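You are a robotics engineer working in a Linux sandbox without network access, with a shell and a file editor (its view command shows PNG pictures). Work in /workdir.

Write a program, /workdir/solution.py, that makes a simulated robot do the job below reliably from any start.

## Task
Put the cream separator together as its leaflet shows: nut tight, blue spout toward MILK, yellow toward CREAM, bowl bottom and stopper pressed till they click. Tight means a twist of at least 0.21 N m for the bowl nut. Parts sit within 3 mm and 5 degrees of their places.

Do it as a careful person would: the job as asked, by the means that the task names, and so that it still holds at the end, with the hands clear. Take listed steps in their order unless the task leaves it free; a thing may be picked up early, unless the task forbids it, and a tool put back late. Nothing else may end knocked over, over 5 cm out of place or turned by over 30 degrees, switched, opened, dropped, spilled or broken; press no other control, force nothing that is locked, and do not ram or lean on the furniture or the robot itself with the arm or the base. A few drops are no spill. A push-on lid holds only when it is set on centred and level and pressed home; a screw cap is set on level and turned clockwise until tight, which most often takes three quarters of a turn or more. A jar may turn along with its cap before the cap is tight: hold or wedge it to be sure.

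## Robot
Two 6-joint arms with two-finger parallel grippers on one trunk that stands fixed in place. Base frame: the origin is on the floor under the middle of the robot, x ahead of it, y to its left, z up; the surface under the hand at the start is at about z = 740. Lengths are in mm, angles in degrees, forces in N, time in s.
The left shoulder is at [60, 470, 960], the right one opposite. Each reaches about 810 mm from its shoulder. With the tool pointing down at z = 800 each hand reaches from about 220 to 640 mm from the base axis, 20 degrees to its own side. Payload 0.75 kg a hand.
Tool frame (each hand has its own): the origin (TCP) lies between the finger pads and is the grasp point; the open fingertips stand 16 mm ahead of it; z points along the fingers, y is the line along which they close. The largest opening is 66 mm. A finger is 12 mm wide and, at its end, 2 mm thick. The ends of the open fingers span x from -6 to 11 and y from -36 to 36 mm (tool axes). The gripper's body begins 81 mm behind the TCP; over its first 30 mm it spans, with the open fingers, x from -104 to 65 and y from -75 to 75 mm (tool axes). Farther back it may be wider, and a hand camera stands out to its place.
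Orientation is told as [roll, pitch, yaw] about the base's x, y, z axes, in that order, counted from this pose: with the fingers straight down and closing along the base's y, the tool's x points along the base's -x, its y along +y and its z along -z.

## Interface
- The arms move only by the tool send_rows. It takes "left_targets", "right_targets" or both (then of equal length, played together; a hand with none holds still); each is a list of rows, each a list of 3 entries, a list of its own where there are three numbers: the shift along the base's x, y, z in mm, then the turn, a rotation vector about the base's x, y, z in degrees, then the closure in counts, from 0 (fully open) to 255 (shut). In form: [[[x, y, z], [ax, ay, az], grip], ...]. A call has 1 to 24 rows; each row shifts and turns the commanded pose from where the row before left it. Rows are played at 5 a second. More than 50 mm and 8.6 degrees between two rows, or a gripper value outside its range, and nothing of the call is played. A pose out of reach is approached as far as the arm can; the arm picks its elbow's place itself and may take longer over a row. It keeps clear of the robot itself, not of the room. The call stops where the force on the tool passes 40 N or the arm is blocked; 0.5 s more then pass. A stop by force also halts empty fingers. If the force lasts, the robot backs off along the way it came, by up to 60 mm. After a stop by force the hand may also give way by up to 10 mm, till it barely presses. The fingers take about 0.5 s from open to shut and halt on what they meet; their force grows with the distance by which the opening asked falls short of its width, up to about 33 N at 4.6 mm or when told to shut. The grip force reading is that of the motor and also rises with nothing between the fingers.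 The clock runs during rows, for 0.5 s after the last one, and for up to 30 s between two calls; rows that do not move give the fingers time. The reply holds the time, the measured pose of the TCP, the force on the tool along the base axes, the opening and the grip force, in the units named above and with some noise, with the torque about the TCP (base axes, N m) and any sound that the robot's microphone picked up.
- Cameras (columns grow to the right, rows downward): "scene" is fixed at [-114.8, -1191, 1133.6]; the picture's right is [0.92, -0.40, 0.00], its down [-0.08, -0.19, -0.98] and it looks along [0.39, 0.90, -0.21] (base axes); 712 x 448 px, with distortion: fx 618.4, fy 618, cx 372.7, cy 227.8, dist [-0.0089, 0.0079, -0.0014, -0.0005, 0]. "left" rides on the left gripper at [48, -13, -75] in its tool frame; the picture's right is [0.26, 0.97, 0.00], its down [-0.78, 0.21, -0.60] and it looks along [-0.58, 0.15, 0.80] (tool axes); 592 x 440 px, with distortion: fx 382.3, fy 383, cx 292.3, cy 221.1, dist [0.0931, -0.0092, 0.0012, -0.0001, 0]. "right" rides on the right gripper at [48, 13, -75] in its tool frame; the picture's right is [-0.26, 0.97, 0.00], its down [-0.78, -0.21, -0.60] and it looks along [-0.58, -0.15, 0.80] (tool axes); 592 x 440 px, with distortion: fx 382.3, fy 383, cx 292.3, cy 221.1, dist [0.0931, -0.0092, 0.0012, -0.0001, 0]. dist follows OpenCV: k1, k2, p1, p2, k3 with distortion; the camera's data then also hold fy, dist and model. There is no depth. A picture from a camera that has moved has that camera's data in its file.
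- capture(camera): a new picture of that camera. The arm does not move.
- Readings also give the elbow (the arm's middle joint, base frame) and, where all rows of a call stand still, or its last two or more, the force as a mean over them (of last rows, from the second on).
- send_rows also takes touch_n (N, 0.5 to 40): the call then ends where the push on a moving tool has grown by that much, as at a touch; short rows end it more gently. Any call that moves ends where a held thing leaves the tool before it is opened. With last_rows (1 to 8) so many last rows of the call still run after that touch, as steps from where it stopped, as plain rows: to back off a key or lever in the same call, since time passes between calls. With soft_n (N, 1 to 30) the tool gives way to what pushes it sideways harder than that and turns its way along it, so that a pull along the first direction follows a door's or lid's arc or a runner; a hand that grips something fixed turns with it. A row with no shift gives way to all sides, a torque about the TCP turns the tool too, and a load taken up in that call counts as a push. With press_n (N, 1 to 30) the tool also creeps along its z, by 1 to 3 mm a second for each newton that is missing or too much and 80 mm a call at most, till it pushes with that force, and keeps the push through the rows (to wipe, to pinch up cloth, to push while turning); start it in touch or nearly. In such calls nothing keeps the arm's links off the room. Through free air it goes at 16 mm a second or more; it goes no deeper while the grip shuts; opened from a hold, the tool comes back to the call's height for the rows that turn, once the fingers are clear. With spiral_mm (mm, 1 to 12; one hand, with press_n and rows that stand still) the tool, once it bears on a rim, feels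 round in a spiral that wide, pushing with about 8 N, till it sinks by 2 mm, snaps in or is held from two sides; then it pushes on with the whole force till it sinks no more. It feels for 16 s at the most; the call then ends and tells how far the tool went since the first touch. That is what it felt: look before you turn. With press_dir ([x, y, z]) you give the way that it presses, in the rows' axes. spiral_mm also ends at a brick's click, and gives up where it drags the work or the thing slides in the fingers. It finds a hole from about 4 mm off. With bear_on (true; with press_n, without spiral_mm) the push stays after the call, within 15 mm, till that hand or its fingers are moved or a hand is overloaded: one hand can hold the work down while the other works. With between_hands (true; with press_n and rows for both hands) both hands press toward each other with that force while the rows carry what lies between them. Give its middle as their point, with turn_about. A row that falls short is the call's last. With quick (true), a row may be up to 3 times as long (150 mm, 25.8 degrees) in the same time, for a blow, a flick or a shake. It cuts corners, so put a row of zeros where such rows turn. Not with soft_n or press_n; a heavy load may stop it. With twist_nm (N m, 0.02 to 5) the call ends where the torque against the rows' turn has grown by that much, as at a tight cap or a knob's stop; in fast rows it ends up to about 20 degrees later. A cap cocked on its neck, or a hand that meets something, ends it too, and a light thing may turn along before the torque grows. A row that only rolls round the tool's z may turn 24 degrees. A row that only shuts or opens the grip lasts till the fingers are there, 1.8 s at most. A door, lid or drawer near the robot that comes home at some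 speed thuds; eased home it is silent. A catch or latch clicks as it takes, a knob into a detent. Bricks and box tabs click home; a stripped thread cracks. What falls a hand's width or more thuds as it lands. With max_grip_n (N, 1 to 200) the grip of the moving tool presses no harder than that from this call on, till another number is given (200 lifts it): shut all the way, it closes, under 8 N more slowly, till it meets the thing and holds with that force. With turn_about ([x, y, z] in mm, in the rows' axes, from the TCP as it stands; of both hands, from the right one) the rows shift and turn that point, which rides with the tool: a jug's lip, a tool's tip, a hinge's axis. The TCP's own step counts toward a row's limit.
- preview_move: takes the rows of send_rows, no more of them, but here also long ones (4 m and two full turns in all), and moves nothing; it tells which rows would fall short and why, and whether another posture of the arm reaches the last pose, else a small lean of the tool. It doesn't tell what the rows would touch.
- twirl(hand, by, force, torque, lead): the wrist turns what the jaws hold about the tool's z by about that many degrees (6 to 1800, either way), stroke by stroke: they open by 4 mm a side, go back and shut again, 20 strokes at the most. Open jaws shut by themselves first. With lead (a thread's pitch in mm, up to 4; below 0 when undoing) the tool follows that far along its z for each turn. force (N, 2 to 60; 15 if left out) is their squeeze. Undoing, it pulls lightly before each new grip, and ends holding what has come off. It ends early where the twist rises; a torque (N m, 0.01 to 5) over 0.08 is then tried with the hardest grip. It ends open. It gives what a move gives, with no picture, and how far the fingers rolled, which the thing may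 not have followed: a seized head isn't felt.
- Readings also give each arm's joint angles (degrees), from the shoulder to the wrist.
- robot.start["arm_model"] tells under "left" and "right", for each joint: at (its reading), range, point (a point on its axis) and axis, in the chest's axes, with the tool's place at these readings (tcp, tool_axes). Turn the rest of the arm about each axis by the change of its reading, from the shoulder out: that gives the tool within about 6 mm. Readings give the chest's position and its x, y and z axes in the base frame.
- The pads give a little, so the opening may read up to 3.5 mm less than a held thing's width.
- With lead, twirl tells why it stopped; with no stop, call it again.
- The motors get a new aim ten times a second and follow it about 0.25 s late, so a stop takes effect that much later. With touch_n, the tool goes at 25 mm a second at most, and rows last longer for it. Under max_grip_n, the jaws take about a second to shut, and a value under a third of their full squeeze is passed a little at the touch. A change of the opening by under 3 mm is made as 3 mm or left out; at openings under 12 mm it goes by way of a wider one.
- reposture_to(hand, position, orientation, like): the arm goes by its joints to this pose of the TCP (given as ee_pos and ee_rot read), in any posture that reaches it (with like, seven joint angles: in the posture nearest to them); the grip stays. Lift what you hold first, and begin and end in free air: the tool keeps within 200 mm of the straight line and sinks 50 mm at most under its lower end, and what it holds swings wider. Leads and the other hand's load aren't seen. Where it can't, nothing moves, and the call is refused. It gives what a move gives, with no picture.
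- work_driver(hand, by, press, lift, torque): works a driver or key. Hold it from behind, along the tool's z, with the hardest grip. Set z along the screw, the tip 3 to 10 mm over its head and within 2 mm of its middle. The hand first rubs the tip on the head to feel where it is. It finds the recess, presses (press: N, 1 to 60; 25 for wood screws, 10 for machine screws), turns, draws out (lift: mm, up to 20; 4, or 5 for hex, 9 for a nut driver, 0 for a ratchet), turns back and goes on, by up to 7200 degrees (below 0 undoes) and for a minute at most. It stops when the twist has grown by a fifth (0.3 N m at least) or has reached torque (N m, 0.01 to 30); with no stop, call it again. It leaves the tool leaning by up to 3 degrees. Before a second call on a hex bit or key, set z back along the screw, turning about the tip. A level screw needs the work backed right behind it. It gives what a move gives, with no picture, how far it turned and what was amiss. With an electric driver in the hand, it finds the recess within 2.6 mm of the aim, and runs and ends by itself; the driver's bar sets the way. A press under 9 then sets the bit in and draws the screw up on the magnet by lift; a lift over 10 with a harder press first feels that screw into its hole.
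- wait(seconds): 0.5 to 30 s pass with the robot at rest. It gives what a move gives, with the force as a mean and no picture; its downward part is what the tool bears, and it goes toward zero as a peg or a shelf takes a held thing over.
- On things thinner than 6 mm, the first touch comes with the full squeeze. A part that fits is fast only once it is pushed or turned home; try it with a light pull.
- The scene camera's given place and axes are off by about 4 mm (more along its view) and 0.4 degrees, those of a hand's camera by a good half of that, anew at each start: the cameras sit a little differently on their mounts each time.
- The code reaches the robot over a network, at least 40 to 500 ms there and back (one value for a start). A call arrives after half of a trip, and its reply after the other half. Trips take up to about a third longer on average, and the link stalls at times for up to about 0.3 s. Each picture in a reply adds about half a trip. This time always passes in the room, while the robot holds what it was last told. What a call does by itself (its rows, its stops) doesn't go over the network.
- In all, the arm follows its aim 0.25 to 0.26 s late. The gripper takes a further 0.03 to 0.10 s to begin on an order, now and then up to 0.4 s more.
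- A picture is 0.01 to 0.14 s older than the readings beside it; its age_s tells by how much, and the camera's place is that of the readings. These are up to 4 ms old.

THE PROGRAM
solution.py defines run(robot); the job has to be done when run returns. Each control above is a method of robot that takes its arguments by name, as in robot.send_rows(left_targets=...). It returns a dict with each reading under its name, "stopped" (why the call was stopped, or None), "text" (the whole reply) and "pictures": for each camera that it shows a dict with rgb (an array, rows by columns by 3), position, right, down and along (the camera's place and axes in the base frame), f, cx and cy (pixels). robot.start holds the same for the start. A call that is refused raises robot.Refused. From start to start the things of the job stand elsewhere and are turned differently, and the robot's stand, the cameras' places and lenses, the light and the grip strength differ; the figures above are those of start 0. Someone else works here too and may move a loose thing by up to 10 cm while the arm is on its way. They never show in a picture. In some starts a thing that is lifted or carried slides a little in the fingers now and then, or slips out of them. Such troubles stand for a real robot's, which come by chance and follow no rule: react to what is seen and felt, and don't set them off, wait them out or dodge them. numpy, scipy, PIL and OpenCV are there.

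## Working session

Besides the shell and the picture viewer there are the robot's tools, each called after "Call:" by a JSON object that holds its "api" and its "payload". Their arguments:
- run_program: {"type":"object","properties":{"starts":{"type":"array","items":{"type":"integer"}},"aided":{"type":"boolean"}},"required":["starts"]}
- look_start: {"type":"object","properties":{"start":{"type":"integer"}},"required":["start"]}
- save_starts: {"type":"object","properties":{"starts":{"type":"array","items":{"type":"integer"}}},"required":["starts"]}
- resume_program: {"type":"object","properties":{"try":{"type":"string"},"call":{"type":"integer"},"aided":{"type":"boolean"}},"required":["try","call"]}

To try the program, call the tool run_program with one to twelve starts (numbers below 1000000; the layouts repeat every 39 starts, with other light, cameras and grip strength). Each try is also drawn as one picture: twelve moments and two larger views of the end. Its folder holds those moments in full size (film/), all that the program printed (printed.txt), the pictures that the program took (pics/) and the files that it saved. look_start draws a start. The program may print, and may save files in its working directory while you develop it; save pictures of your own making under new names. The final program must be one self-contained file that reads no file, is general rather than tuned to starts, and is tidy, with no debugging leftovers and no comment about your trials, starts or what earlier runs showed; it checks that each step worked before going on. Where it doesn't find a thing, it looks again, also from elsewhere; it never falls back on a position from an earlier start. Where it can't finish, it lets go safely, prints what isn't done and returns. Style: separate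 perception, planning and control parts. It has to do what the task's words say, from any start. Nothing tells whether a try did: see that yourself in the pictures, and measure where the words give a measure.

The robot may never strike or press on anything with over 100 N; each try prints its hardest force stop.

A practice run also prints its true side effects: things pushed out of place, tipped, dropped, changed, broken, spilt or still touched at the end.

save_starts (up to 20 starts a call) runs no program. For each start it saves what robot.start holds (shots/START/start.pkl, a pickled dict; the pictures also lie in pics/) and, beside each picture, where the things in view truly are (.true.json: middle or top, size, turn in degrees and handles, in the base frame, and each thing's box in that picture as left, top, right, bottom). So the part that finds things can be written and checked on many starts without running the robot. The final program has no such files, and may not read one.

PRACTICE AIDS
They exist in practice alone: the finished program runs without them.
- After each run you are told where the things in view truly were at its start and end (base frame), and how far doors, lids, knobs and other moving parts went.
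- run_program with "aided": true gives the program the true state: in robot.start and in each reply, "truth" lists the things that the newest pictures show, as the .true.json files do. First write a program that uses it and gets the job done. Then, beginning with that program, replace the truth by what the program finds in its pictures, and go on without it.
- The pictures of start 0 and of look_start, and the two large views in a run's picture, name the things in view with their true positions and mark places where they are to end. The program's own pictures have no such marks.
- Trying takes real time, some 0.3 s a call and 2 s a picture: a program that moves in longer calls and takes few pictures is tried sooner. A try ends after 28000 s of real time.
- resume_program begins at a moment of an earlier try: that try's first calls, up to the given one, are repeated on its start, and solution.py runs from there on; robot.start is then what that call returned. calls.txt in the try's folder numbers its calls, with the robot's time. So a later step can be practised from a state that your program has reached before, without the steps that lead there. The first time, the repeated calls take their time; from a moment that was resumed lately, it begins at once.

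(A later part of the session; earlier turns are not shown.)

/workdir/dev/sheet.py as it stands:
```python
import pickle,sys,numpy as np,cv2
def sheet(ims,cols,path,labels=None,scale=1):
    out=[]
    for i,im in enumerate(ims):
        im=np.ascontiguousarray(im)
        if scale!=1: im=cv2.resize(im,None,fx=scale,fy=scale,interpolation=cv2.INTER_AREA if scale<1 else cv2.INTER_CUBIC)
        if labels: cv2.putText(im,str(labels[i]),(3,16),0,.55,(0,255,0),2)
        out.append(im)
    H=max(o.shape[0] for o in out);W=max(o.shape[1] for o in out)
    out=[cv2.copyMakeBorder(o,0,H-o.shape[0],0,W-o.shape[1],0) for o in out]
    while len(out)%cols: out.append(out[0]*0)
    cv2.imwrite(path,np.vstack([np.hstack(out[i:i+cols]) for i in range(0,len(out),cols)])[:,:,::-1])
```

```bash
cd /workdir; cat src/25_scene.py
```

```text
# ======================================================================================
# Perception: finding the parts, and the arms' errors with them
# ======================================================================================

@dataclass(frozen=True)
class Kind:
    """How a thing is known: by its clearest circles, and by the colour along one more; each is (radius, height).

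    Support is the share of its contour that has to show for it to be found, again the share for finding it again.
    """
    count: int
    circles: tuple
    paint: tuple
    colour: object = lambda r, g, b: True
    support: float = 0.55
    again: float = 0.44


KINDS = {
    "base": Kind(1, ((48, 66), (50.1, 57.9), (55.9, 57.9), (11.9, 68.9)), (53, 58), lambda r, g, b: b < r),
    "bottom": Kind(1, ((35.8, 19), (37.7, 16), (43, 8), (43, 0)), (25, 19), lambda r, g, b: g > 0.7 * r),
    "ring": Kind(1, ((38.3, 9.3), (43.4, 9.3)), (41, 4.9), lambda r, g, b: g < 0.6 * r),
    "disc": Kind(4, ((32.9, 0), (13.5, 22), (10.4, 22)), (26, 6.3)),
    "hood": Kind(1, ((41.9, 33.9), (18, 65), (10.6, 65)), (31, 43.5), lambda r, g, b: g > 0.65 * r),
    "nut": Kind(1, ((15.8, 14), (6.1, 14)), (11, 14), lambda r, g, b: b < 0.66 * r, support=0.5, again=0.39),
    "blue": Kind(1, ((45.8, 65), (49.1, 65), (54.9, 58)), (52.5, 58), lambda r, g, b: b > 0.95 * r),
    "yellow": Kind(1, ((45.8, 53), (49.1, 53), (54.9, 46)), (52.5, 46), lambda r, g, b: b < 0.8 * g and g > 0.65 * r),
    "chamber": Kind(1, ((55, 12.9), (27.1, 39), (25.4, 39)), (42, 13), lambda r, g, b: b > 0.45 * r),
    "float": Kind(1, ((22, 9.7), (22, 0), (5.9, 24)), (15, 9.8), lambda r, g, b: g < 0.62 * r),
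    "can": Kind(1, ((64.9, 78), (62.4, 78)), (25, 16)),
    "holder": Kind(1, ((24, 22), (6.6, 22)), (15, 22), lambda r, g, b: g > 0.58 * r),
    "stopper": Kind(1, (), (9.3, 78), lambda r, g, b: r < 130, support=0.46, again=0.3),
}

ALL_ROUND = np.arange(0, 360, 0.25) * DEG
DISC_PITCH = 8.0
KNOB = 78.0
STOPPER_RESTS = ((9.5, 91.3), (17.0, 84.5))
LYING_STOPPER = Shape(edges=[[(x0 - KNOB, side * r0, 0), (x1 - KNOB, side * r1, 0)] for side in (-1, 1)
                             for r0, x0, r1, x1 in ((9.2, 87, 9.2, 68), (4, 66, 4, 21), (6, 14, 6, 4), (0, 88, 8, 88))])


def axis_difference(a, b):
    """The twist that nudges b's origin and axis onto a's."""
    return np.concatenate([a[..., :3, 3] - b[..., :3, 3], np.cross(b[..., :3, 2], a[..., :3, 2])], axis=-1)


class Thing:
    """A thing at one place, with what is known of that place beforehand and the sightings of it there."""

    def __init__(self, kind, at, doubt):
        self.kind, self.shape = kind, SHAPES[kind]
        self.pose, self.anchor, self.doubt = at, at, doubt
        self.sightings = []
        self.votes = np.zeros(len(ALL_ROUND))
        self.placed = False

    @classmethod
    def on_table(cls, kind, at):
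        if kind == "stopper":
            level = aimed(at, unit(at[:3, 2] * [1, 1, 0]))
            return cls(kind, pose(np.r_[at[:2, 3], TABLE + 10], level), spread(50, 3, 5, 20))
        if lean(at) > 60 * DEG:
            return cls(kind, at, spread(50, 3, 5))
        upright = pose(np.r_[at[:2, 3], TABLE + (4.5 if kind == "ring" else 0)], aimed(at, UP))
        return cls(kind, upright, spread(50, 5, 1) if kind == "ring" else spread(50, 0.1, 0.05))

    @property
    def place(self):
        return self.pose[:3, 3]

    @property
    def lowest(self):
        return apply(self.pose, self.shape.points)[:, 2].min()

    @property
    def evidence(self):
        return np.inf if self.placed else sum((seen.support - 0.4) * seen.share for seen in self.sightings)

    @property
    def paleness(self):
        """Blue over red: low for brass, high for steel."""
        ratios = [seen.colour[2] / seen.colour[0] for seen in self.sightings if seen.colour is not None]
        return np.median(ratios or [1.0])

    @property
    def turn_unknown(self):
        return bool(self.shape.boxes) and self.votes.max() < 0.3

    def shown_in(self, picture):
        return any(seen.q is picture.q for seen in self.sightings)

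    def orient(self, picture, others):
        """Turns the thing about its axis to where its boxes fit the pictures so far best."""
        unturned = aimed(pose(self.place, self.anchor), self.pose[:3, 2])
        self.votes += np.maximum(picture.turn_scores(self.shape, unturned, ALL_ROUND, others), 0) ** 2
        self.pose = unturned @ turn(2, ALL_ROUND[self.votes.argmax()])


def stopper_guesses(picture, plan):
    """Poses of a lying stopper whose knob would be one of the dark, colourless spots."""
    dull = plan.at_height(sample(picture.dullness, plan.pixels), 12)
    spot, around = (cv2.GaussianBlur(dull, (0, 0), size / plan.cell) for size in (4, 14))
    points, directions = LYING_STOPPER.contour(np.zeros(3), 4)
    tries = twist_grid(steps(6, 1.5), steps(6, 1.5), about_z=np.arange(0, 360, 2.5) * DEG)
    for place in plan.peaks(spot - around, 0.15, 4):
        poses = nudged(pose(np.r_[place, TABLE + 12]), tries)
        scores = picture.agreement(points, directions, poses)
        scores += 0.6 * sample(spot, (poses[:, :2, 3] - plan.corner) / plan.cell)
        for height, tilt in STOPPER_RESTS if scores.max() > 0.45 else ():
            knob = poses[scores.argmax()]
            knob = nudged(knob, np.r_[(knob[:3, 3] - plan.eye) * (12 - height) / plan.height, 0, 0, 0])
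            yield from knob @ turn(2, steps(6, 3) * DEG) @ turn(1, tilt * DEG) @ shift(z=-KNOB)


def detect(picture, kinds, rough, known=()):
    """The things of these kinds that stand on the table in the picture, as (kind, sighting).

    With rough, the camera's pose is still some millimetres and degrees off.
    """
    plan, found = Plan(picture), []
    for kind in kinds:
        looks, shape = KINDS[kind], SHAPES[kind]
        if kind == "stopper":
            guesses, tries = stopper_guesses(picture, plan), None
            doubt = spread(5, 8, 3, 5) if rough else spread(5, 1.5, 1.5, 5)
        else:
            score = np.mean([plan.circle(*circle) for circle in looks.circles], axis=0)
            guesses = [Thing.on_table(kind, pose(np.r_[place, 0])).pose
                       for place in plan.peaks(score, 0.17, looks.count + 2)]
            doubt = spread(5, 8, 3) if rough else spread(5, 5 if kind == "ring" else 1.5, 0.7)
        for guess in guesses:
            if kind != "stopper":
                ray = (guess[:3, 3] - plan.eye) / -plan.height
                tries = twist_grid(*[steps(1.5, 1.5)] * 2, steps(12 if rough else 4.5 * (kind == "ring"), 1.5))
                tries[:, :2] += tries[:, 2:3] * ray[:2]
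            seen = picture.fit(shape, guess, doubt, tries, known, boxes=False)
            if seen is not None and seen.support > looks.support:
                seen.colour = picture.colour(apply(seen.pose, circle_points(*looks.paint)))
                if seen.colour is not None and looks.colour(*seen.colour):
                    found.append((kind, seen))
    accepted, standing = [], list(known)
    for kind, seen in sorted(found, key=lambda f: -f[1].support - 0.002 * SHAPES[f[0]].radius):
        points, _, share = picture.contour(SHAPES[kind], seen.pose, 6, standing, boxes=False)
        points = apply(seen.pose, points)
        if share > 0.4 and all(np.percentile(other.shape.distance(apply(inverse(other.pose), points)), 10) > 0
                               for other in standing):
            accepted.append((kind, seen))
            standing.append(Thing(kind, seen.pose, None))
    return accepted


def rim_guesses(picture, shape):
    """Poses of a round part in which one of its wide rims would be one of the picture's ellipses."""
    for cone in picture.cones:
        (low, middle, high), axes = np.linalg.eigh(cone)
        ahead = np.sqrt((middle - low) / (high - low)) * axes[:, 0] * np.sign(axes[2, 0])
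        sideways = np.sqrt((high - middle) / (high - low)) * axes[:, 2]
        for aside, way in itertools.product((sideways, -sideways), (1, -1)):
            centre = (low * aside + high * ahead) / np.sqrt(-low * high)
            facing = aimed(np.eye(4), way * (aside + ahead))
            yield from (picture.eye @ pose(r * centre, facing) @ shift(z=-z)
                        for r, z in shape.rims if r > shape.girth / 2)


def knob_guesses(pictures):
    """Poses of the stopper, pointing any way, whose knob would be a dark spot in all of the pictures."""
    spots = [cv2.GaussianBlur(p.dullness, (0, 0), 8) - cv2.GaussianBlur(p.dullness, (0, 0), 26) for p in pictures]
    points, directions = LYING_STOPPER.contour(np.zeros(3), 4)
    axes = unit(np.random.default_rng(0).normal(size=(9000, 3)))
    pixels = peaks(spots[-1], 0.08, 8)
    for ray in pictures[-1].camera.rays(pixels) if len(pixels) and len(pictures) > 1 else ():
        places = apply(pictures[-1].eye, np.outer(np.arange(80, 420), ray))
        knob = places[sum(sample(spot, p.pixels(places)) for spot, p in zip(spots, pictures)).argmax()]
        scores, frames = 0, np.tile(pose(knob), (len(axes), 1, 1))
        for picture in pictures:
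            sideways = unit(np.cross(picture.eye[:3, 3] - knob, axes))
            frames[:, :3, :3] = np.dstack([axes, sideways, np.cross(axes, sideways)])
            scores = scores + picture.agreement(points, directions, frames)
        yield from (aimed(pose(knob), axis) @ shift(z=-KNOB) for axis in axes[np.argsort(-scores)[:4]])


def stem_guesses(pictures, can):
    """Poses of the stopper in the can whose stem would lie along what looks like brass in the pictures."""
    def warmth(points):
        return np.mean([sample(picture.warmth, picture.pixels(points)) for picture in pictures], axis=0)

    places = twist_grid(*[steps(60, 2)] * 2, np.arange(18, 80, 2))[:, :3]
    places = apply(can.pose, places[(can.shape.distance(places) > 2) & (np.hypot(*places[:, :2].T) < 62)])
    places = places[warmth(places) > 0.55]
    if len(places) > 50 and len(pictures) > 1:
        feet, beyond = np.random.default_rng(0).choice(places, (2, 30000))
        axes, along = unit(beyond - feet), np.arange(-6, 76, 4)
        scores = warmth(feet[:, None] + axes[:, None] * along[:, None]) @ np.where((along > 0) & (along < 68), 1, -1)
        yield from (aimed(pose(feet[k]), axes[k]) for k in np.argsort(-scores)[:150])


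def is_borne(shape, at, others, slack):
    """Whether a part at this pose would touch the table or another thing, without cutting into one."""
    points = apply(at, shape.points)
    gap = min([points[:, 2].min() - TABLE] + [other.shape.distance(apply(inverse(other.pose), points)).min()
                                              for other in others if np.linalg.norm(other.place - at[:3, 3]) < 220])
    return abs(gap - 2) < slack


def find_astray(pictures, kind, others):
    """A part that leans or lies anyhow, as the last picture and maybe others show it: its sightings, the last first."""
    shape, looks = SHAPES[kind], KINDS[kind]
    wiggles = twist_grid(*[(-1, 0, 1)] * 3, *[steps(2, 2) * DEG] * 2)

    def promise(guess):
        contours = ((picture, *picture.contour(shape, guess, 9, (), boxes=False)) for picture in pictures)
        return sum(picture.agreement(points, directions, guess[None])[0] * min(share / 0.6, 1)
                   for picture, points, directions, share in contours)

    def agree(a, b):
        return np.linalg.norm(axis_difference(a, b) * [1, 1, 1, 40, 40, 40]) < 9

    def sight(picture, guess):
        for reach in (1.5, 0.75):
            seen = picture.fit(shape, guess, spread(4, 4, 4), reach * wiggles, others, boxes=False)
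            if seen is None:
                return None
            guess = seen.pose
        paint = circle_points(*looks.paint) if kind == "stopper" else shape.skin
        seen.colour = picture.colour(apply(guess, paint), [*others, Thing(kind, guess, None)])
        plain = seen.support > looks.support and seen.share > 0.3 and is_borne(shape, guess, others, 10)
        known = any(other.kind == kind and np.linalg.norm(other.place - guess[:3, 3]) < 5.5 for other in others)
        return seen if plain and not known and seen.colour is not None and looks.colour(*seen.colour) else None

    if kind == "stopper":
        sources = [knob_guesses(pictures)] + [stem_guesses(pictures, can) for can in others if can.kind == "can"]
    else:
        sources = [rim_guesses(picture, shape) for picture in pictures]
    guesses = itertools.chain(*sources)
    guesses = [g for g in guesses if (g[2, 2] > -0.5 or shape.boxes) and is_borne(shape, g, others, 15)]
    options = [[]]
    for first in filter(None, (sight(pictures[-1], guess) for guess in sorted(guesses, key=promise)[-10:])):
        more = filter(None, (sight(picture, first.pose) for picture in pictures[:-1]))
        options.append([first] + [seen for seen in more if agree(seen.pose, first.pose)])
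    return max(options, key=lambda sightings: sum(seen.support - 0.4 for seen in sightings))


def ink_blueness(base, middle, pictures):
    """Above 0 for a blue word about this heading on the base's wall, below for a brown one, 0 if none is seen."""
    angles, heights = np.meshgrid(middle + steps(16, 0.25) * DEG, np.arange(19, 25.5, 0.25))
    word = base.place + np.dstack([50.1 * np.cos(angles), 50.1 * np.sin(angles), heights])
    outwards = np.array([np.cos(middle), np.sin(middle), 0])
    for picture in sorted(pictures, key=lambda p: -unit(p.eye[:3, 3] - word[0, 64]) @ outwards):
        if (unit(picture.eye[:3, 3] - word[0, 64]) @ outwards > 0.25
                and picture.shows(word[::5, ::8].reshape(-1, 3), [base]).mean() > 0.9):
            tones = np.log(sample(picture.rgb, picture.pixels(word)) + 5)
            red, _, blue = cv2.split(tones - cv2.blur(tones, (31, 1)))
            if np.median(tones[..., 1] - tones[..., 0]) > -0.45 and red.std() > 0.05:
                return 1 - (red * blue).sum() / (red * red).sum()
    return 0.0


def milk_heading(base, pictures):
    """The way that the label's blue word, MILK, points: square to the line of the tabs. None if it isn't seen."""
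    line = heading(base.pose[:3, 0])
    for front in (line, line + np.pi):
        inks = [ink_blueness(base, front + side * 26 * DEG, pictures) for side in (1, -1)]
        note("inks", front=front / DEG, inks=inks)
        if abs(inks[0] - inks[1]) > 0.35:
            return front + np.sign(inks[0] - inks[1]) * np.pi / 2
    return None


def find_held(picture, held, others):
    """Sights a part in the hand near its last pose there, or where it may have slid or swung to between the pads.

    None if it doesn't show plainly, or if the other things hide much of it.
    """
    points, directions, _ = picture.contour(held.shape, held.pose, 12, (), boxes=False)
    if picture.shows(apply(held.pose, points), others).sum() <= 0.6 * len(points):
        note("held hidden")
        return None
    pads = picture.camera.model.hand_pose(picture.q) @ shift(z=-6)
    slides = nudged(np.eye(4), np.vstack([twist_grid(steps(8, 1), 0, np.arange(-4, 15), 0, steps(24, 1.5) * DEG),
                                          twist_grid(0, 0, np.arange(-2, 7), steps(14, 1) * DEG, steps(9, 1.5) * DEG)]))
    poses = pads @ slides @ inverse(pads) @ held.pose
    guesses = held.pose, poses[picture.agreement(points, directions, poses).argmax()]
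    found = [picture.fit(held.shape, guess, spread(3, 3, 4, 0.01), twist_grid(*[steps(reach, 0.75)] * 3), boxes=False)
             for guess, reach in zip(guesses, (3, 1.5))]
    scores = [seen.support - doubt if seen is not None and seen.support > needed else 0
              for seen, doubt, needed in zip(found, (0, 0.03), (0.82 * KINDS[held.kind].again, 0.43))]
    seen = found[np.argmax(scores)]
    note("held", scores=np.array([s.support if s else 0 for s in found]), moved=seen and axis_difference(seen.pose, held.pose), draw=(picture, [(held.shape, seen.pose)] if seen else []))
    if max(scores) == 0:
        return None
    if held.shape.boxes and (turned := picture.turned_to_fit(held.shape, seen.pose, 20 * DEG)) is not None:
        note("held nozzle", off=difference(turned, held.pose))
        seen.relative = inverse(picture.eye) @ turned
    return seen


def find_near(picture, thing, others, reach, rise):
    """A part as the picture shows it at its seat, or up to reach beside and rise above that; or None."""
    beside = [steps(reach, 0.75)] * 2
    if thing.kind == "stopper":
        fits = [(spread(2, 3, 2), twist_grid(*beside, (0, 3), *[steps(4, 0.8) * DEG] * 2), 0)]
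    else:
        fits = [(spread(2, 0.3, 0.2), twist_grid(*beside), 0),
                (spread(2, 3, 2), twist_grid(*beside, np.arange(-1.5, rise, 0.75)), 0.03)]
    if thing.kind == "ring":
        fits.append((spread(2, 2, 3), twist_grid(*[steps(6, 1)] * 2, (3, 5, 7), *[steps(9, 3) * DEG] * 2), 0.03))
    if thing.kind == "disc":
        fits.append((spread(2, 0.3, 0.2), twist_grid(*beside, -DISC_PITCH), 0))
    sightings = [picture.fit(thing.shape, thing.pose, doubt, tries, others, boxes=False) for doubt, tries, _ in fits]
    if sightings[0] is None:
        return None
    scores = [seen.support * min(seen.share / sightings[0].share, 1) - handicap if seen else 0
              for seen, (_, _, handicap) in zip(sightings, fits)]
    note("near", s=[seen and (round(seen.support, 2), round(seen.share, 2), (seen.pose - thing.pose)[:3, 3].round(1)) for seen in sightings])
    best = sightings[np.argmax(scores)]
    in_view = 0.45 if thing.kind in ("ring", "disc") else 0.22
    if max(scores) < 0.4 or best.share < in_view or best.pose[2, 3] < thing.place[2] - 3.5:
        return None
    colour = picture.colour(apply(best.pose, circle_points(*KINDS[thing.kind].paint)), others)
    if colour is not None and not KINDS[thing.kind].colour(*colour):
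        return None
    at = picture.turned_to_fit(thing.shape, best.pose) if thing.shape.boxes else best.pose
    return None if at is None else Thing(thing.kind, at, None)


def find_in_stack(pictures, thing, others):
    """The pose of a part with play as pictures of the whole stack show it, or None."""
    fits = [picture.fit(thing.shape, thing.pose, spread(2, 0.3, 0.2), twist_grid(*[steps(4.5, 0.75)] * 2), others,
                        boxes=False) for picture in pictures]
    note("stack", kind=thing.kind, s=[seen and (round(seen.support, 2), round(seen.share, 2), (seen.pose - thing.pose)[:3, 3].round(1)) for seen in fits])
    places = [seen.pose[:2, 3] for seen in fits if seen is not None and seen.support > 0.42]
    if not places:
        return None
    at = pose(np.r_[np.mean(places, axis=0), thing.place[2]], thing.pose)
    facing = max(pictures, key=lambda picture: picture.eye[:3, 3] @ at[:3, 0])
    return facing.turned_to_fit(thing.shape, at) if thing.shape.boxes else at


def find_leaflet(base, pictures):
    """The leaflet that stands behind the base, by its foot and its slanting sides."""
    at = pose(base.place + [200, 0, 0])
    for edges, tries in (([[(0, -170, 1), (0, 170, 1)]], twist_grid(steps(70, 2), about_z=steps(12, 0.5) * DEG)),
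                         ([[(0, y, 1), (80, y, 158)] for y in (-210, 210)], twist_grid(y=steps(90, 2)))):
        poses = nudged(at, tries)
        contour = Shape(edges=edges).contour(np.zeros(3), 8)
        at = poses[sum(np.maximum(picture.agreement(*contour, poses), 0) ** 2 for picture in pictures).argmax()]
    return Thing("leaflet", at, None)


class Scene:
    """What stands where. Every sighting also serves to work out the arms' errors.

    Former things no longer stand where they were sighted. Odds tell, over the table, where to look for a missing one.
    """

    FLOOR = np.diag(spread(0.2, 0.3, 0.25, 0.25) ** 2)
    GRID = twist_grid(np.arange(230, 760, 25), np.arange(-720, 460, 25), TABLE + 5)[:, :3]

    def __init__(self, cameras):
        self.cameras = cameras
        self.things = []
        self.former = []
        self.fixtures = []
        self.in_hand = None
        self.odds = np.ones(len(self.GRID))

    def all_of(self, kind):
        return [thing for thing in self.things if thing.kind == kind]

    def loose(self, kind):
        return [thing for thing in self.all_of(kind) if not thing.placed]

    def remove(self, thing):
        if thing in self.things:
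            self.things.remove(thing)
            self.former.append(thing)

    def add_loose(self, thing):
        thing.anchor, thing.doubt = thing.pose, spread(3, 3, 5)
        self.things.append(thing)

    def suspect(self, place):
        """Something has gone astray near this place."""
        distance = np.linalg.norm((self.GRID - place)[:, :2], axis=1)
        self.odds += 4 * np.exp(-(distance / 110) ** 2) + 0.5 * np.exp(-distance / 200)

    def likeliest_spot(self):
        """Among or near the known things, but not under one of them."""
        outline = self.outline()
        odds = self.odds * [np.exp(min(cv2.pointPolygonTest(outline, p[:2], True) + 30, 0) / 25) for p in self.GRID]
        for thing in self.things + self.fixtures:
            local = apply(inverse(thing.pose), self.GRID)
            covered = np.linalg.norm(local[:, :2], axis=1) < thing.shape.girth + 10
            odds[(covered & (thing.kind != "stopper")) | (thing.shape.distance(local) < 10)] = 0
        distance = np.linalg.norm(self.GRID[:, None] - self.GRID, axis=2)
        return self.GRID[(np.exp(-(distance / 45) ** 2) @ odds).argmax()]

    def outline(self):
        """The hull of all places where things have stood."""
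        return cv2.convexHull(np.array([thing.place[:2] for thing in self.things + self.former], np.float32))

    def rule_out(self, spot):
        self.odds *= 1 - 0.7 * np.exp(-(np.linalg.norm(self.GRID - spot, axis=1) / 60) ** 2)

    def _expected(self, kind):
        return KINDS[kind].count - (kind == self.in_hand)

    def missing(self):
        return [kind for kind in KINDS if len(self.all_of(kind)) < self._expected(kind)]

    def lost(self, kinds):
        """Those of the kinds that are missing and have been seen before."""
        return [kind for kind in self.missing() if kind in kinds and any(thing.kind == kind for thing in self.former)]

    def summit(self):
        tops = [apply(thing.pose, thing.shape.height * UP) for thing in self.things if thing.placed]
        return max(tops, key=lambda top: top[2])

    def trace(self, kind, pictures):
        """Adds a part that leans or lies anyhow, if two pictures agree on it. Returns its seeming middle, or None."""
        sightings = find_astray(pictures, kind, self.things)
        note("astray", s=[(round(seen.support, 2), seen.pose[:3, 3].round(), seen.pose[:3, 2].round(2)) for seen in sightings], draw=sightings and (pictures[-1], [(SHAPES[kind], sightings[0].pose)]))
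        if len(sightings) > 1:
            self.add_loose(Thing(kind, sightings[0].pose, None))
            self.things[-1].sightings = sightings[::-1]
            self.adjust()
        return apply(sightings[0].pose, SHAPES[kind].height / 2 * UP) if sightings else None

    def _keep_best(self):
        self.things = [thing for kind in KINDS
                       for thing in sorted(self.all_of(kind), key=lambda t: -t.evidence)[:self._expected(kind)]]

    def _take_in(self, picture, kinds, rough=False):
        """Adds the things of these kinds that the picture shows."""
        known = [thing for thing in self.things if thing.placed or thing.kind not in kinds]
        for kind, seen in detect(picture, kinds, rough, known):
            reach = 10 if not rough else 45 if KINDS[kind].count > 1 else 90
            near = [thing for thing in self.loose(kind) if np.linalg.norm((thing.place - seen.pose[:3, 3])[:2]) < reach]
            if not near:
                near.append(Thing.on_table(kind, seen.pose))
                self.things += near
            if not near[0].shown_in(picture):
                near[0].sightings.append(seen)

    def _sight(self, picture, thing, held):
        """Fits a thing near where it is thought to be; None where it is out of view."""
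        middle = apply(inverse(picture.eye) @ thing.pose, np.array([0, 0, thing.shape.height / 2]))
        if not (40 < middle[2] < 450 and np.hypot(*middle[:2]) < middle[2] + thing.shape.radius):
            return None
        others = [other for other in [*self.things, *held] if other is not thing
                  and np.linalg.norm(other.place - thing.place) < 350]
        seen = picture.fit(thing.shape, thing.pose, spread(3, 2, 1, 3), twist_grid(*[steps(3, 0.75)] * 2), others,
                           boxes=False)
        if seen is not None:
            seen.colour = picture.colour(apply(seen.pose, circle_points(*KINDS[thing.kind].paint)), others)
        return seen

    def _note_view(self, picture):
        """Takes from a picture which way nozzles and tabs point, and which parts of the table have been seen."""
        for thing in self.things:
            if thing.shape.boxes and thing.shown_in(picture):
                thing.orient(picture, [other for other in self.things if other is not thing
                                       and np.linalg.norm(other.place - thing.place) < 200])
        near = np.linalg.norm(self.GRID - picture.eye[:3, 3], axis=1) < 480
        seen = picture.shows(self.GRID[near], self.things)
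        around = np.mean([picture.shows(self.GRID[near] + off) for off in circle_points(40, 10, 8)], axis=0)
        self.odds[near] *= 1 - 0.85 * seen * around ** 4

    def survey(self, pictures):
        """Finds all things anew: first roughly, then with the arms' errors known from that."""
        for rough in (True, True, False):
            self.things, self.former = [], []
            for picture in pictures:
                self._take_in(picture, KINDS, rough)
            self._keep_best()
            self.adjust(12)
        for picture in pictures:
            self._note_view(picture)

    def update(self, picture, held=()):
        """Sights the known things, drops those that should show in the picture but don't, and adds missing ones."""
        for thing in [thing for thing in self.things if thing.sightings or not thing.placed]:
            seen, needed = self._sight(picture, thing, held), KINDS[thing.kind].again
            if seen is not None and seen.share > 0.15 and seen.support > needed:
                thing.sightings.append(seen)
            elif seen is not None and seen.share > 0.6 and seen.support < 0.75 * needed and not thing.placed:
                note("gone", kind=thing.kind, s=seen.support, share=seen.share, draw=(picture, [(thing.shape, thing.pose)]))
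                self.remove(thing)
                self.suspect(thing.place)
        if self.missing():
            self._take_in(picture, self.missing())
            self._keep_best()
        self.adjust()
        self._note_view(picture)

    def renew(self, thing):
        """The thing, moved to its last sighting if the earlier ones don't agree with that."""
        seen = thing.sightings[-1]
        if np.linalg.norm(axis_difference(seen.pose, thing.pose) * [1, 1, 0, 40, 40, 0]) < 2:
            return thing
        moved = Thing(thing.kind, aimed(pose(seen.pose[:3, 3], thing.pose), seen.pose[:3, 2]), thing.doubt)
        moved.anchor, moved.sightings, moved.votes = thing.anchor, [thing.sightings.pop()], thing.votes
        self.remove(thing)
        self.things.append(moved)
        self.adjust()
        return moved

    def adjust(self, rounds=4):
        """Fits the arms' errors and the things' poses to all sightings."""
        things = [thing for thing in self.things + self.former if thing.sightings]
        size = len(ArmModel.SPREAD)
        first = size * len(self.cameras)
        prior = 1 / np.concatenate([ArmModel.SPREAD] * len(self.cameras) + [t.doubt for t in things]) ** 2
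        for done in range(rounds):
            normal = np.diag(prior)
            pull = -prior * np.concatenate([camera.model.errors for camera in self.cameras]
                                           + [axis_difference(t.pose, t.anchor) for t in things])
            for n, camera in enumerate(self.cameras):
                pairs = [(k, seen) for k, thing in enumerate(things) for seen in thing.sightings
                         if seen.camera is camera]
                if not pairs:
                    continue
                q = np.array([seen.q for _, seen in pairs])
                poses = camera.model.hand_pose(q) @ np.array([seen.in_hand for _, seen in pairs])
                twists = camera.model.error_twists(q)
                twists[..., :3] += np.cross(twists[..., 3:], poses[:, None, :3, 3])
                for (k, seen), at, twist in zip(pairs, poses, twists):
                    miss = axis_difference(at, things[k].pose)
                    weight = seen.weight @ np.linalg.inv(3 * np.eye(6) + self.FLOOR @ seen.weight)
                    weight = weight / (1 + miss @ weight @ miss / (12 * 3.0 ** max(rounds - 5 - done, 0)))
                    rows = np.c_[twist.T, -np.eye(6)]
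                    columns = np.r_[n * size:(n + 1) * size, first + 6 * k:first + 6 * k + 6]
                    normal[np.ix_(columns, columns)] += rows.T @ weight @ rows
                    pull[columns] -= rows.T @ weight @ miss
            step = np.linalg.solve(normal, pull)
            for camera, change in zip(self.cameras, step[:first].reshape(-1, size)):
                camera.model.errors += change
            for thing, change in zip(things, step[first:].reshape(-1, 6)):
                axis = thing.pose[:3, 2]
                thing.pose = nudged(thing.pose, np.r_[change[:3], change[3:] - (change[3:] @ axis) * axis])
```

```bash
cd /workdir; sed -n 340,478p src/60_skills.py; cat src/35_job.py
```

```text
        off = (self.on_stack(step.onto).place - self.base.place)[:2]
        return shift(*unit(off) * max(np.linalg.norm(off) - give, 0)) @ seat_of(step, self.base, self.milk)

    # ---------------------------------------------------------------- fetching

    def fetch(self, step):
        """Takes a step's part so that it can go to its seat, if need be by way of a spot on the table."""
        goal = goal_of(step, self.base, self.milk)
        for hop in range(4):
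            self.search([step.kind], 14)
            for thing in self.candidates(step):
                self.find_nozzle(thing)
            planner, things = self.planner, self.candidates(step)
            if not things:
                raise Impasse("the part isn't to be seen")
            carry, thing = min(((planner.carry(thing, goal), thing) for thing in things),
                               key=lambda option: option[0].cost if option[0] else np.inf)
            direct = carry.cost if carry else np.inf
            relay = direct > 3.5 + 2 * hop and planner.relay(thing, goal, self.area, planner)
            if not carry and not relay and thing.shape.boxes and lean(thing.pose) > 45 * DEG:
                relay = planner.relay(thing, goal, self.area, planner, on_side=True)
            note("plan", direct=direct, relay=relay and relay[0], side=carry and carry.side, tilt=carry and np.arccos(-carry.place[2, 2]) / DEG)
            if relay and relay[0] + 2 < direct:
                self.move(thing, *relay[1:])
            elif carry:
                self.take(thing, carry)
                return goal, carry
            else:
                break
        raise Impasse("no arm can bring the part to its place")

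    def move(self, thing, spot, carry):
        note("move", kind=thing.kind, start=thing.place, to=spot.pose[:3, 3], side=carry.side, cost=carry.cost)
        self.take(thing, carry)
        self.set_down(spot, carry.place)

    def planner_before(self, step):
        """A planner for the table as it will be when a step is due."""
        earlier = STEPS[len([thing for thing in self.scene.things if thing.placed]) - 1:STEPS.index(step)]
        stacked = [Thing(other.kind, seat_of(other, self.base, self.milk), None) for other in earlier]
        for thing in stacked:
            thing.placed = True
        used = {other.kind for other in earlier} - {step.kind}
        return self.planner.changed([thing for kind in used for thing in self.scene.loose(kind)], stacked)

    def make_room(self, step):
        """Moves away later parts that would be hard to get at once this step's part is on."""
        following = STEPS[STEPS.index(step) + 1:]
        self.search([later.kind for later in following], 6)
        for later in following:
            for thing in self.candidates(later) if later.kind != step.kind else ():
                if np.linalg.norm(thing.place - self.base.place) > 230:
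                    continue
                due = self.planner_before(later)
                if due.pick_cost(thing) < 4:
                    continue
                now, then = self.planner.pick_cost(thing), self.planner_before(following[0]).pick_cost(thing)
                note("room", kind=thing.kind, now=now, then=then)
                if now < 3 or now + 0.3 < then:
                    relay = self.planner.relay(thing, goal_of(later, self.base, self.milk), self.area, due)
                    if relay:
                        self.move(thing, *relay[1:])

    # ---------------------------------------------------------------- fitting

    def insert(self, step, goal, carry):
        """Brings the load over its seat and lowers it onto that, feeling round if it catches on a rim."""
        arm, hand = self.arm, goal.pose @ carry.place
        end = step.seat + step.drop + step.thread

        def aim(height, off=(0, 0)):
            seat = self.seat(step, give=0.5 if height > step.entry else 1.2)
            turned = seat if SHAPES[step.kind].boxes else aimed(hand @ self.load[1], UP)
            return pose(np.r_[seat[:2, 3] + off, TABLE + height], turned)

        top = end + goal.above
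        self.go_to(self.hand_for(aim(top)))
        self.clear_height = top
        if not self.inspect():
            raise Trouble("the part doesn't show in the hand")
        for z in sorted({top - 7, *np.arange(step.entry + 8, top - 15, 22)}, reverse=True):
            arm.line(self.hand_for(aim(z)), step=12)
            note("down", z=z, miss=difference(self.load_pose, aim(z)), f=arm.force)
        offs = twist_grid(*[steps(3, 0.25)] * 2)[:, :2]
        odds = np.exp(-(offs ** 2).sum(axis=1) / 2.5)
        for _ in range(14):
            off = offs[odds.argmax()]
            self.inspect()
            arm.settle(self.hand_for(aim(step.entry + 2.5, off)), self.foot)
            note("entry", miss=difference(self.load_pose, aim(step.entry + 2.5)), f=arm.force)
            if step.kind == "ring":
                return arm.settle(self.hand_for(aim(end)), self.foot)
            above = self.load_pose
            arm.line(self.hand_for(aim(step.entry - 4.5, off)), step=4, free=False)
            note("in", miss=difference(self.load_pose, aim(step.entry - 4)), f=arm.force)
            tried = ((above + self.load_pose) / 2 - aim(top))[:2, 3]
            odds *= 1 - 0.7 * np.exp(-((offs - tried) ** 2).sum(axis=1) / 1.7)
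            if self.height < step.entry - 1.7:
                short = self.sink(aim(end), 2 if step.drop else 0.7)
                aside = np.linalg.norm((self.load_pose - aim(end))[:2, 3])
                if short < min((step.entry - end) / 2, 4) and (not step.thread or aside < 3.2):
                    return
            arm.line(self.hand_for(aim(step.entry + 7)), step=6, free=False)
        raise Trouble("the part doesn't go down to its seat")

    def find_seated(self, step, picture):
        """A step's part as the picture shows it on or near its seat, or None."""
        thing = Thing(step.kind, self.seat(step), None)
        if step.kind == "stopper" and unit(picture.eye[:3, 3] - thing.place)[2] > np.cos(8 * DEG):
            return None
        others = [other for other in self.scene.things if other.placed and other is not self.topmost]
        found = find_near(picture, thing, others, 3 if step.play else 1.5, 7 + step.thread)
        note("seated", off=found and difference(found.pose, thing.pose), draw=(picture, [(thing.shape, found.pose)] if found else []))
        return found

    def sight_seated(self, step):
        """Looks for a step's part on the stack, from where the hand is and then from better places."""
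        seat, shape, found = self.seat(step), SHAPES[step.kind], []
        top = apply(seat, np.array([50 * bool(shape.boxes), 0, shape.height]))
        eyes = [top + 190 * UP]
        for attempt in range(3):
            if attempt and not self.go_see(top, 190, shun=eyes):
                break
            picture = self.picture()
            eyes.append(picture.eye[:3, 3])
            thing = self.find_seated(step, picture)
            self.scene.update(picture)
            found += [thing] if thing else []
            if thing and (is_down(thing, seat) or len(found) > 1):
                return thing
        return found[0] if found else None

    # ---------------------------------------------------------------- the nut

    def turn_nut(self, nut, sweep, **options):
        """Turns the hand about the nut's axis, clockwise, and follows the thread."""
        arm = self.arm
        angles = np.linspace(0, sweep, int(abs(sweep) / (8 * DEG)) + 2)[1:]
        poses = about(nut.pose, -angles) @ arm.pose


# ======================================================================================
# Planning: the leaflet's steps
# ======================================================================================

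@dataclass(frozen=True)
class Step:
    """A part, the kind that it fits onto, and the heights of its foot above the table.

    It begins to fit closely at entry and is home at seat. It falls the last drop, or is screwed down the last thread.
    With play, it can stand off the middle of its seat.
    """
    name: str
    kind: str
    onto: str
    seat: float
    entry: float
    drop: float = 0.0
    thread: float = 0.0
    clicks: bool = False
    play: bool = False


STEPS = (
    Step("bowl bottom", "bottom", "base", 69, 83, clicks=True),
    Step("rubber ring", "ring", "bottom", 77, 89, drop=10.5),
    Step("first steel disc", "disc", "bottom", 90, 133),
    Step("second steel disc", "disc", "bottom", 98, 133),
    Step("third steel disc", "disc", "bottom", 106, 133),
    Step("brass disc", "disc", "bottom", 114, 133),
    Step("bowl hood", "hood", "bottom", 82, 90),
    Step("bowl nut", "nut", "bottom", 147, 161, thread=10.4),
    Step("blue spout", "blue", "base", 58, 67, drop=2, play=True),
    Step("yellow spout", "yellow", "blue", 116, 123, drop=2, play=True),
    Step("float chamber", "chamber", "yellow", 162, 169, drop=2, play=True),
    Step("float", "float", "chamber", 175, 201, drop=2, play=True),
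    Step("milk can", "can", "chamber", 189, 201, drop=2, play=True),
    Step("stopper", "stopper", "can", 203, 216, drop=3, clicks=True),
)
STEP_OF = {step.kind: step for step in STEPS}


def seat_of(step, base, milk):
    """The pose of a step's part at home on the base, whose label points to MILK along the heading milk."""
    return pose(base.place + step.seat * UP, turn(2, milk + np.pi * (step.kind == "yellow")))


def goal_of(step, base, milk):
    """Where the hand has to bring a step's part."""
    top = max([base.shape.height] + [other.seat + SHAPES[other.kind].height for other in STEPS[:STEPS.index(step)]])
    short = step.drop + step.thread
    return Goal(shift(z=short) @ seat_of(step, base, milk), top + 14 - step.seat - short, 60 * DEG * bool(step.thread))


def is_down(thing, seat):
    """Whether a part rests level at the height of its seat. The slim stopper's height shows only roughly."""
    off = thing.place - seat[:3, 3]
    return (np.hypot(*off[:2]) < 4.5 and abs(off[2]) < (7 if thing.kind == "stopper" else 2)
            and lean(thing.pose) < 3.5 * DEG)


def misfit(thing, seat):
    """How far a part stands off the middle, or its nozzle off its way, as a share of what is allowed."""
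    off = difference(thing.pose, seat)
    return max(np.hypot(*off[:2]) / 3, abs(off[5]) / (5 * DEG) * bool(thing.shape.boxes))
```

```bash
cd /workdir; export OMP_NUM_THREADS=1; ls runs/049_start256 | head -30; ls runs/049_start256/pics | wc -l; cat runs/049_start256/printed.txt | head -30; grep -n "TROUBLE" runs/049_start256/notes.txt | head; cat dev/rs.py; cat dev/ns.py
```

```text
calls.pkl
calls.txt
ck_step0.pkl
ck_step1.pkl
ck_step2.pkl
ck_step3.pkl
ck_step4.pkl
film
film.png
n0032_before_grip.jpg
n0035_before_grip.jpg
n0041_held.jpg
n0043_held.jpg
n0045_held.jpg
n0063_seated.jpg
n0067_before_grip.jpg
n0070_before_grip.jpg
n0077_held.jpg
n0079_held.jpg
n0084_held.jpg
n0094_seated.jpg
n0097_seated.jpg
n0099_before_grip.jpg
n0102_before_grip.jpg
n0108_held.jpg
n0110_held.jpg
n0113_held.jpg
n0127_seated.jpg
n0130_before_grip.jpg
n0133_before_grip.jpg
392
second steel disc: the right arm: stopped in row 9 (right hand): the held thing left the tool; the commanded pose is now the measured one
third steel disc: the part isn't to be seen
third steel disc: the part isn't to be seen
third steel disc: the part isn't to be seen
gave up on the third steel disc
Not done: third steel disc, brass disc, bowl hood, bowl nut, blue spout, yellow spout, float chamber, float, milk can, stopper, last check
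87:[168] TROUBLE why=the right arm: stopped in row 9 (right hand): the held thing left the tool; the commanded pose is now the measured one
310:[439] TROUBLE why=the part isn't to be seen
383:[513] TROUBLE why=the part isn't to be seen
453:[583] TROUBLE why=the part isn't to be seen
import cv2,glob,sys,numpy as np
run,a,b=sys.argv[1],int(sys.argv[2]),int(sys.argv[3])
fs=[f for f in glob.glob(f'/workdir/runs/{run}*/pics/*.png') if a<=int(f.split('/')[-1].split('_')[0])<=b]
fs.sort(key=lambda f:int(f.split('/')[-1].split('_')[0]))
ims=[]
for f in fs[:16]:
    im=cv2.resize(cv2.imread(f)[::-1,::-1],(400,297)); cv2.putText(im,f.split('/')[-1],(5,20),0,0.6,(0,255,255),2); ims.append(im)
while len(ims)%4: ims.append(0*ims[0])
cv2.imwrite('/workdir/pics/rs.png',np.vstack([np.hstack(ims[i:i+4]) for i in range(0,len(ims),4)]))
import sys,glob,cv2,os
from sheet import sheet
d=sorted(glob.glob(f'/workdir/runs/{sys.argv[1]}*'))[0]; fs=[]
for a in sys.argv[2:]: fs+=sorted(glob.glob(f'{d}/n{int(a):04d}*.jpg')) if a.isdigit() else sorted(glob.glob(f'{d}/n*{a}*.jpg'))
n=len(fs); sheet([cv2.imread(f)[:,:,::-1] for f in fs],min(n,3 if n<10 else 4),'/workdir/pics/ns.png',[os.path.basename(f)[1:-4] for f in fs],1 if n<7 else .8 if n<10 else .65)
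```

```bash
cd /workdir; export OMP_NUM_THREADS=1; sed -n 80,135p runs/049_start256/notes.txt | cut -c1-220; python dev/rs.py 049_start256 160 260
```

```text
[153] plan direct=0.49 relay=False side=right tilt=5.00
[157] before grip there=True fresh=True s=0.75 share=0.93 off=[-0.    0.03 -0.    0.   -0.   -0.  ] votes=0.00
[160] before grip there=True fresh=True s=0.76 share=0.93 off=[-0.   -0.02 -0.01  0.   -0.   -0.  ] votes=0.00
[164] at grip miss=[ 0.12  0.7   0.29  0.01 -0.11  0.14]
[165] closed miss=[-0.14  0.86 -0.14 -0.04  0.16  0.04] opening=25.20 width=27 f=[ 1.6 -0.3  2.6]
[167] held scores=[0.69 0.69] moved=[-0.32  0.46  0.48  0.2  -0.22  0.  ]
[168] reply stopped=stopped in row 9 (right hand): the held thing left the tool; the commanded pose is now the measured one heard=thud, thud
[168] TROUBLE why=the right arm: stopped in row 9 (right hand): the held thing left the tool; the commanded pose is now the measured one
[174] search missing=['disc'] spot=[455.   5. 745.]
[176] searched missing=['disc']
[176] astray s=[(0.63, array([430., -80., 854.]), array([-0.28, -0.83, -0.49]))]
[178] astray s=[]
[180] astray s=[]
[183] astray s=[]
[183] search missing=['disc'] spot=[ 430. -395.  745.]
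[185] searched missing=['disc']
[185] astray s=[]
[187] astray s=[(0.57, array([ 420., -107.,  853.]), array([-0.08, -0.04,  1.  ]))]
[189] astray s=[]
[191] astray s=[]
[193] astray s=[]
[193] search missing=['disc'] spot=[530. 105. 745.]
[196] searched missing=['disc']
[196] astray s=[]
[196] search missing=['disc'] spot=[405. 330. 745.]
[198] searched missing=['disc']
[198] astray s=[]
[198] search missing=['disc'] spot=[ 555. -395.  745.]
[201] searched missing=['disc']
[201] astray s=[]
[201] search missing=['disc'] spot=[355. 205. 745.]
[204] searched missing=['disc']
[204] astray s=[]
[204] room kind=stopper now=4.35 then=4.35
[204] search missing=['disc'] spot=[ 255. -345.  745.]
[207] searched missing=['disc']
[207] astray s=[]
[207] search missing=['disc'] spot=[480. 230. 745.]
[210] searched missing=['disc']
[210] astray s=[]
[213] astray s=[]
[215] astray s=[]
[217] astray s=[]
[219] astray s=[]
[219] search missing=['disc'] spot=[ 380. -470.  745.]
[221] searched missing=['disc']
[221] astray s=[]
[221] search missing=['disc'] spot=[755. 205. 745.]
[224] searched missing=['disc']
[224] astray s=[]
[224] search missing=['disc'] spot=[ 230. -245.  745.]
[227] searched missing=['disc']
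[227] astray s=[]
[227] search missing=['disc'] spot=[280. 205. 745.]
[230] searched missing=['disc']
[230] astray s=[]
```

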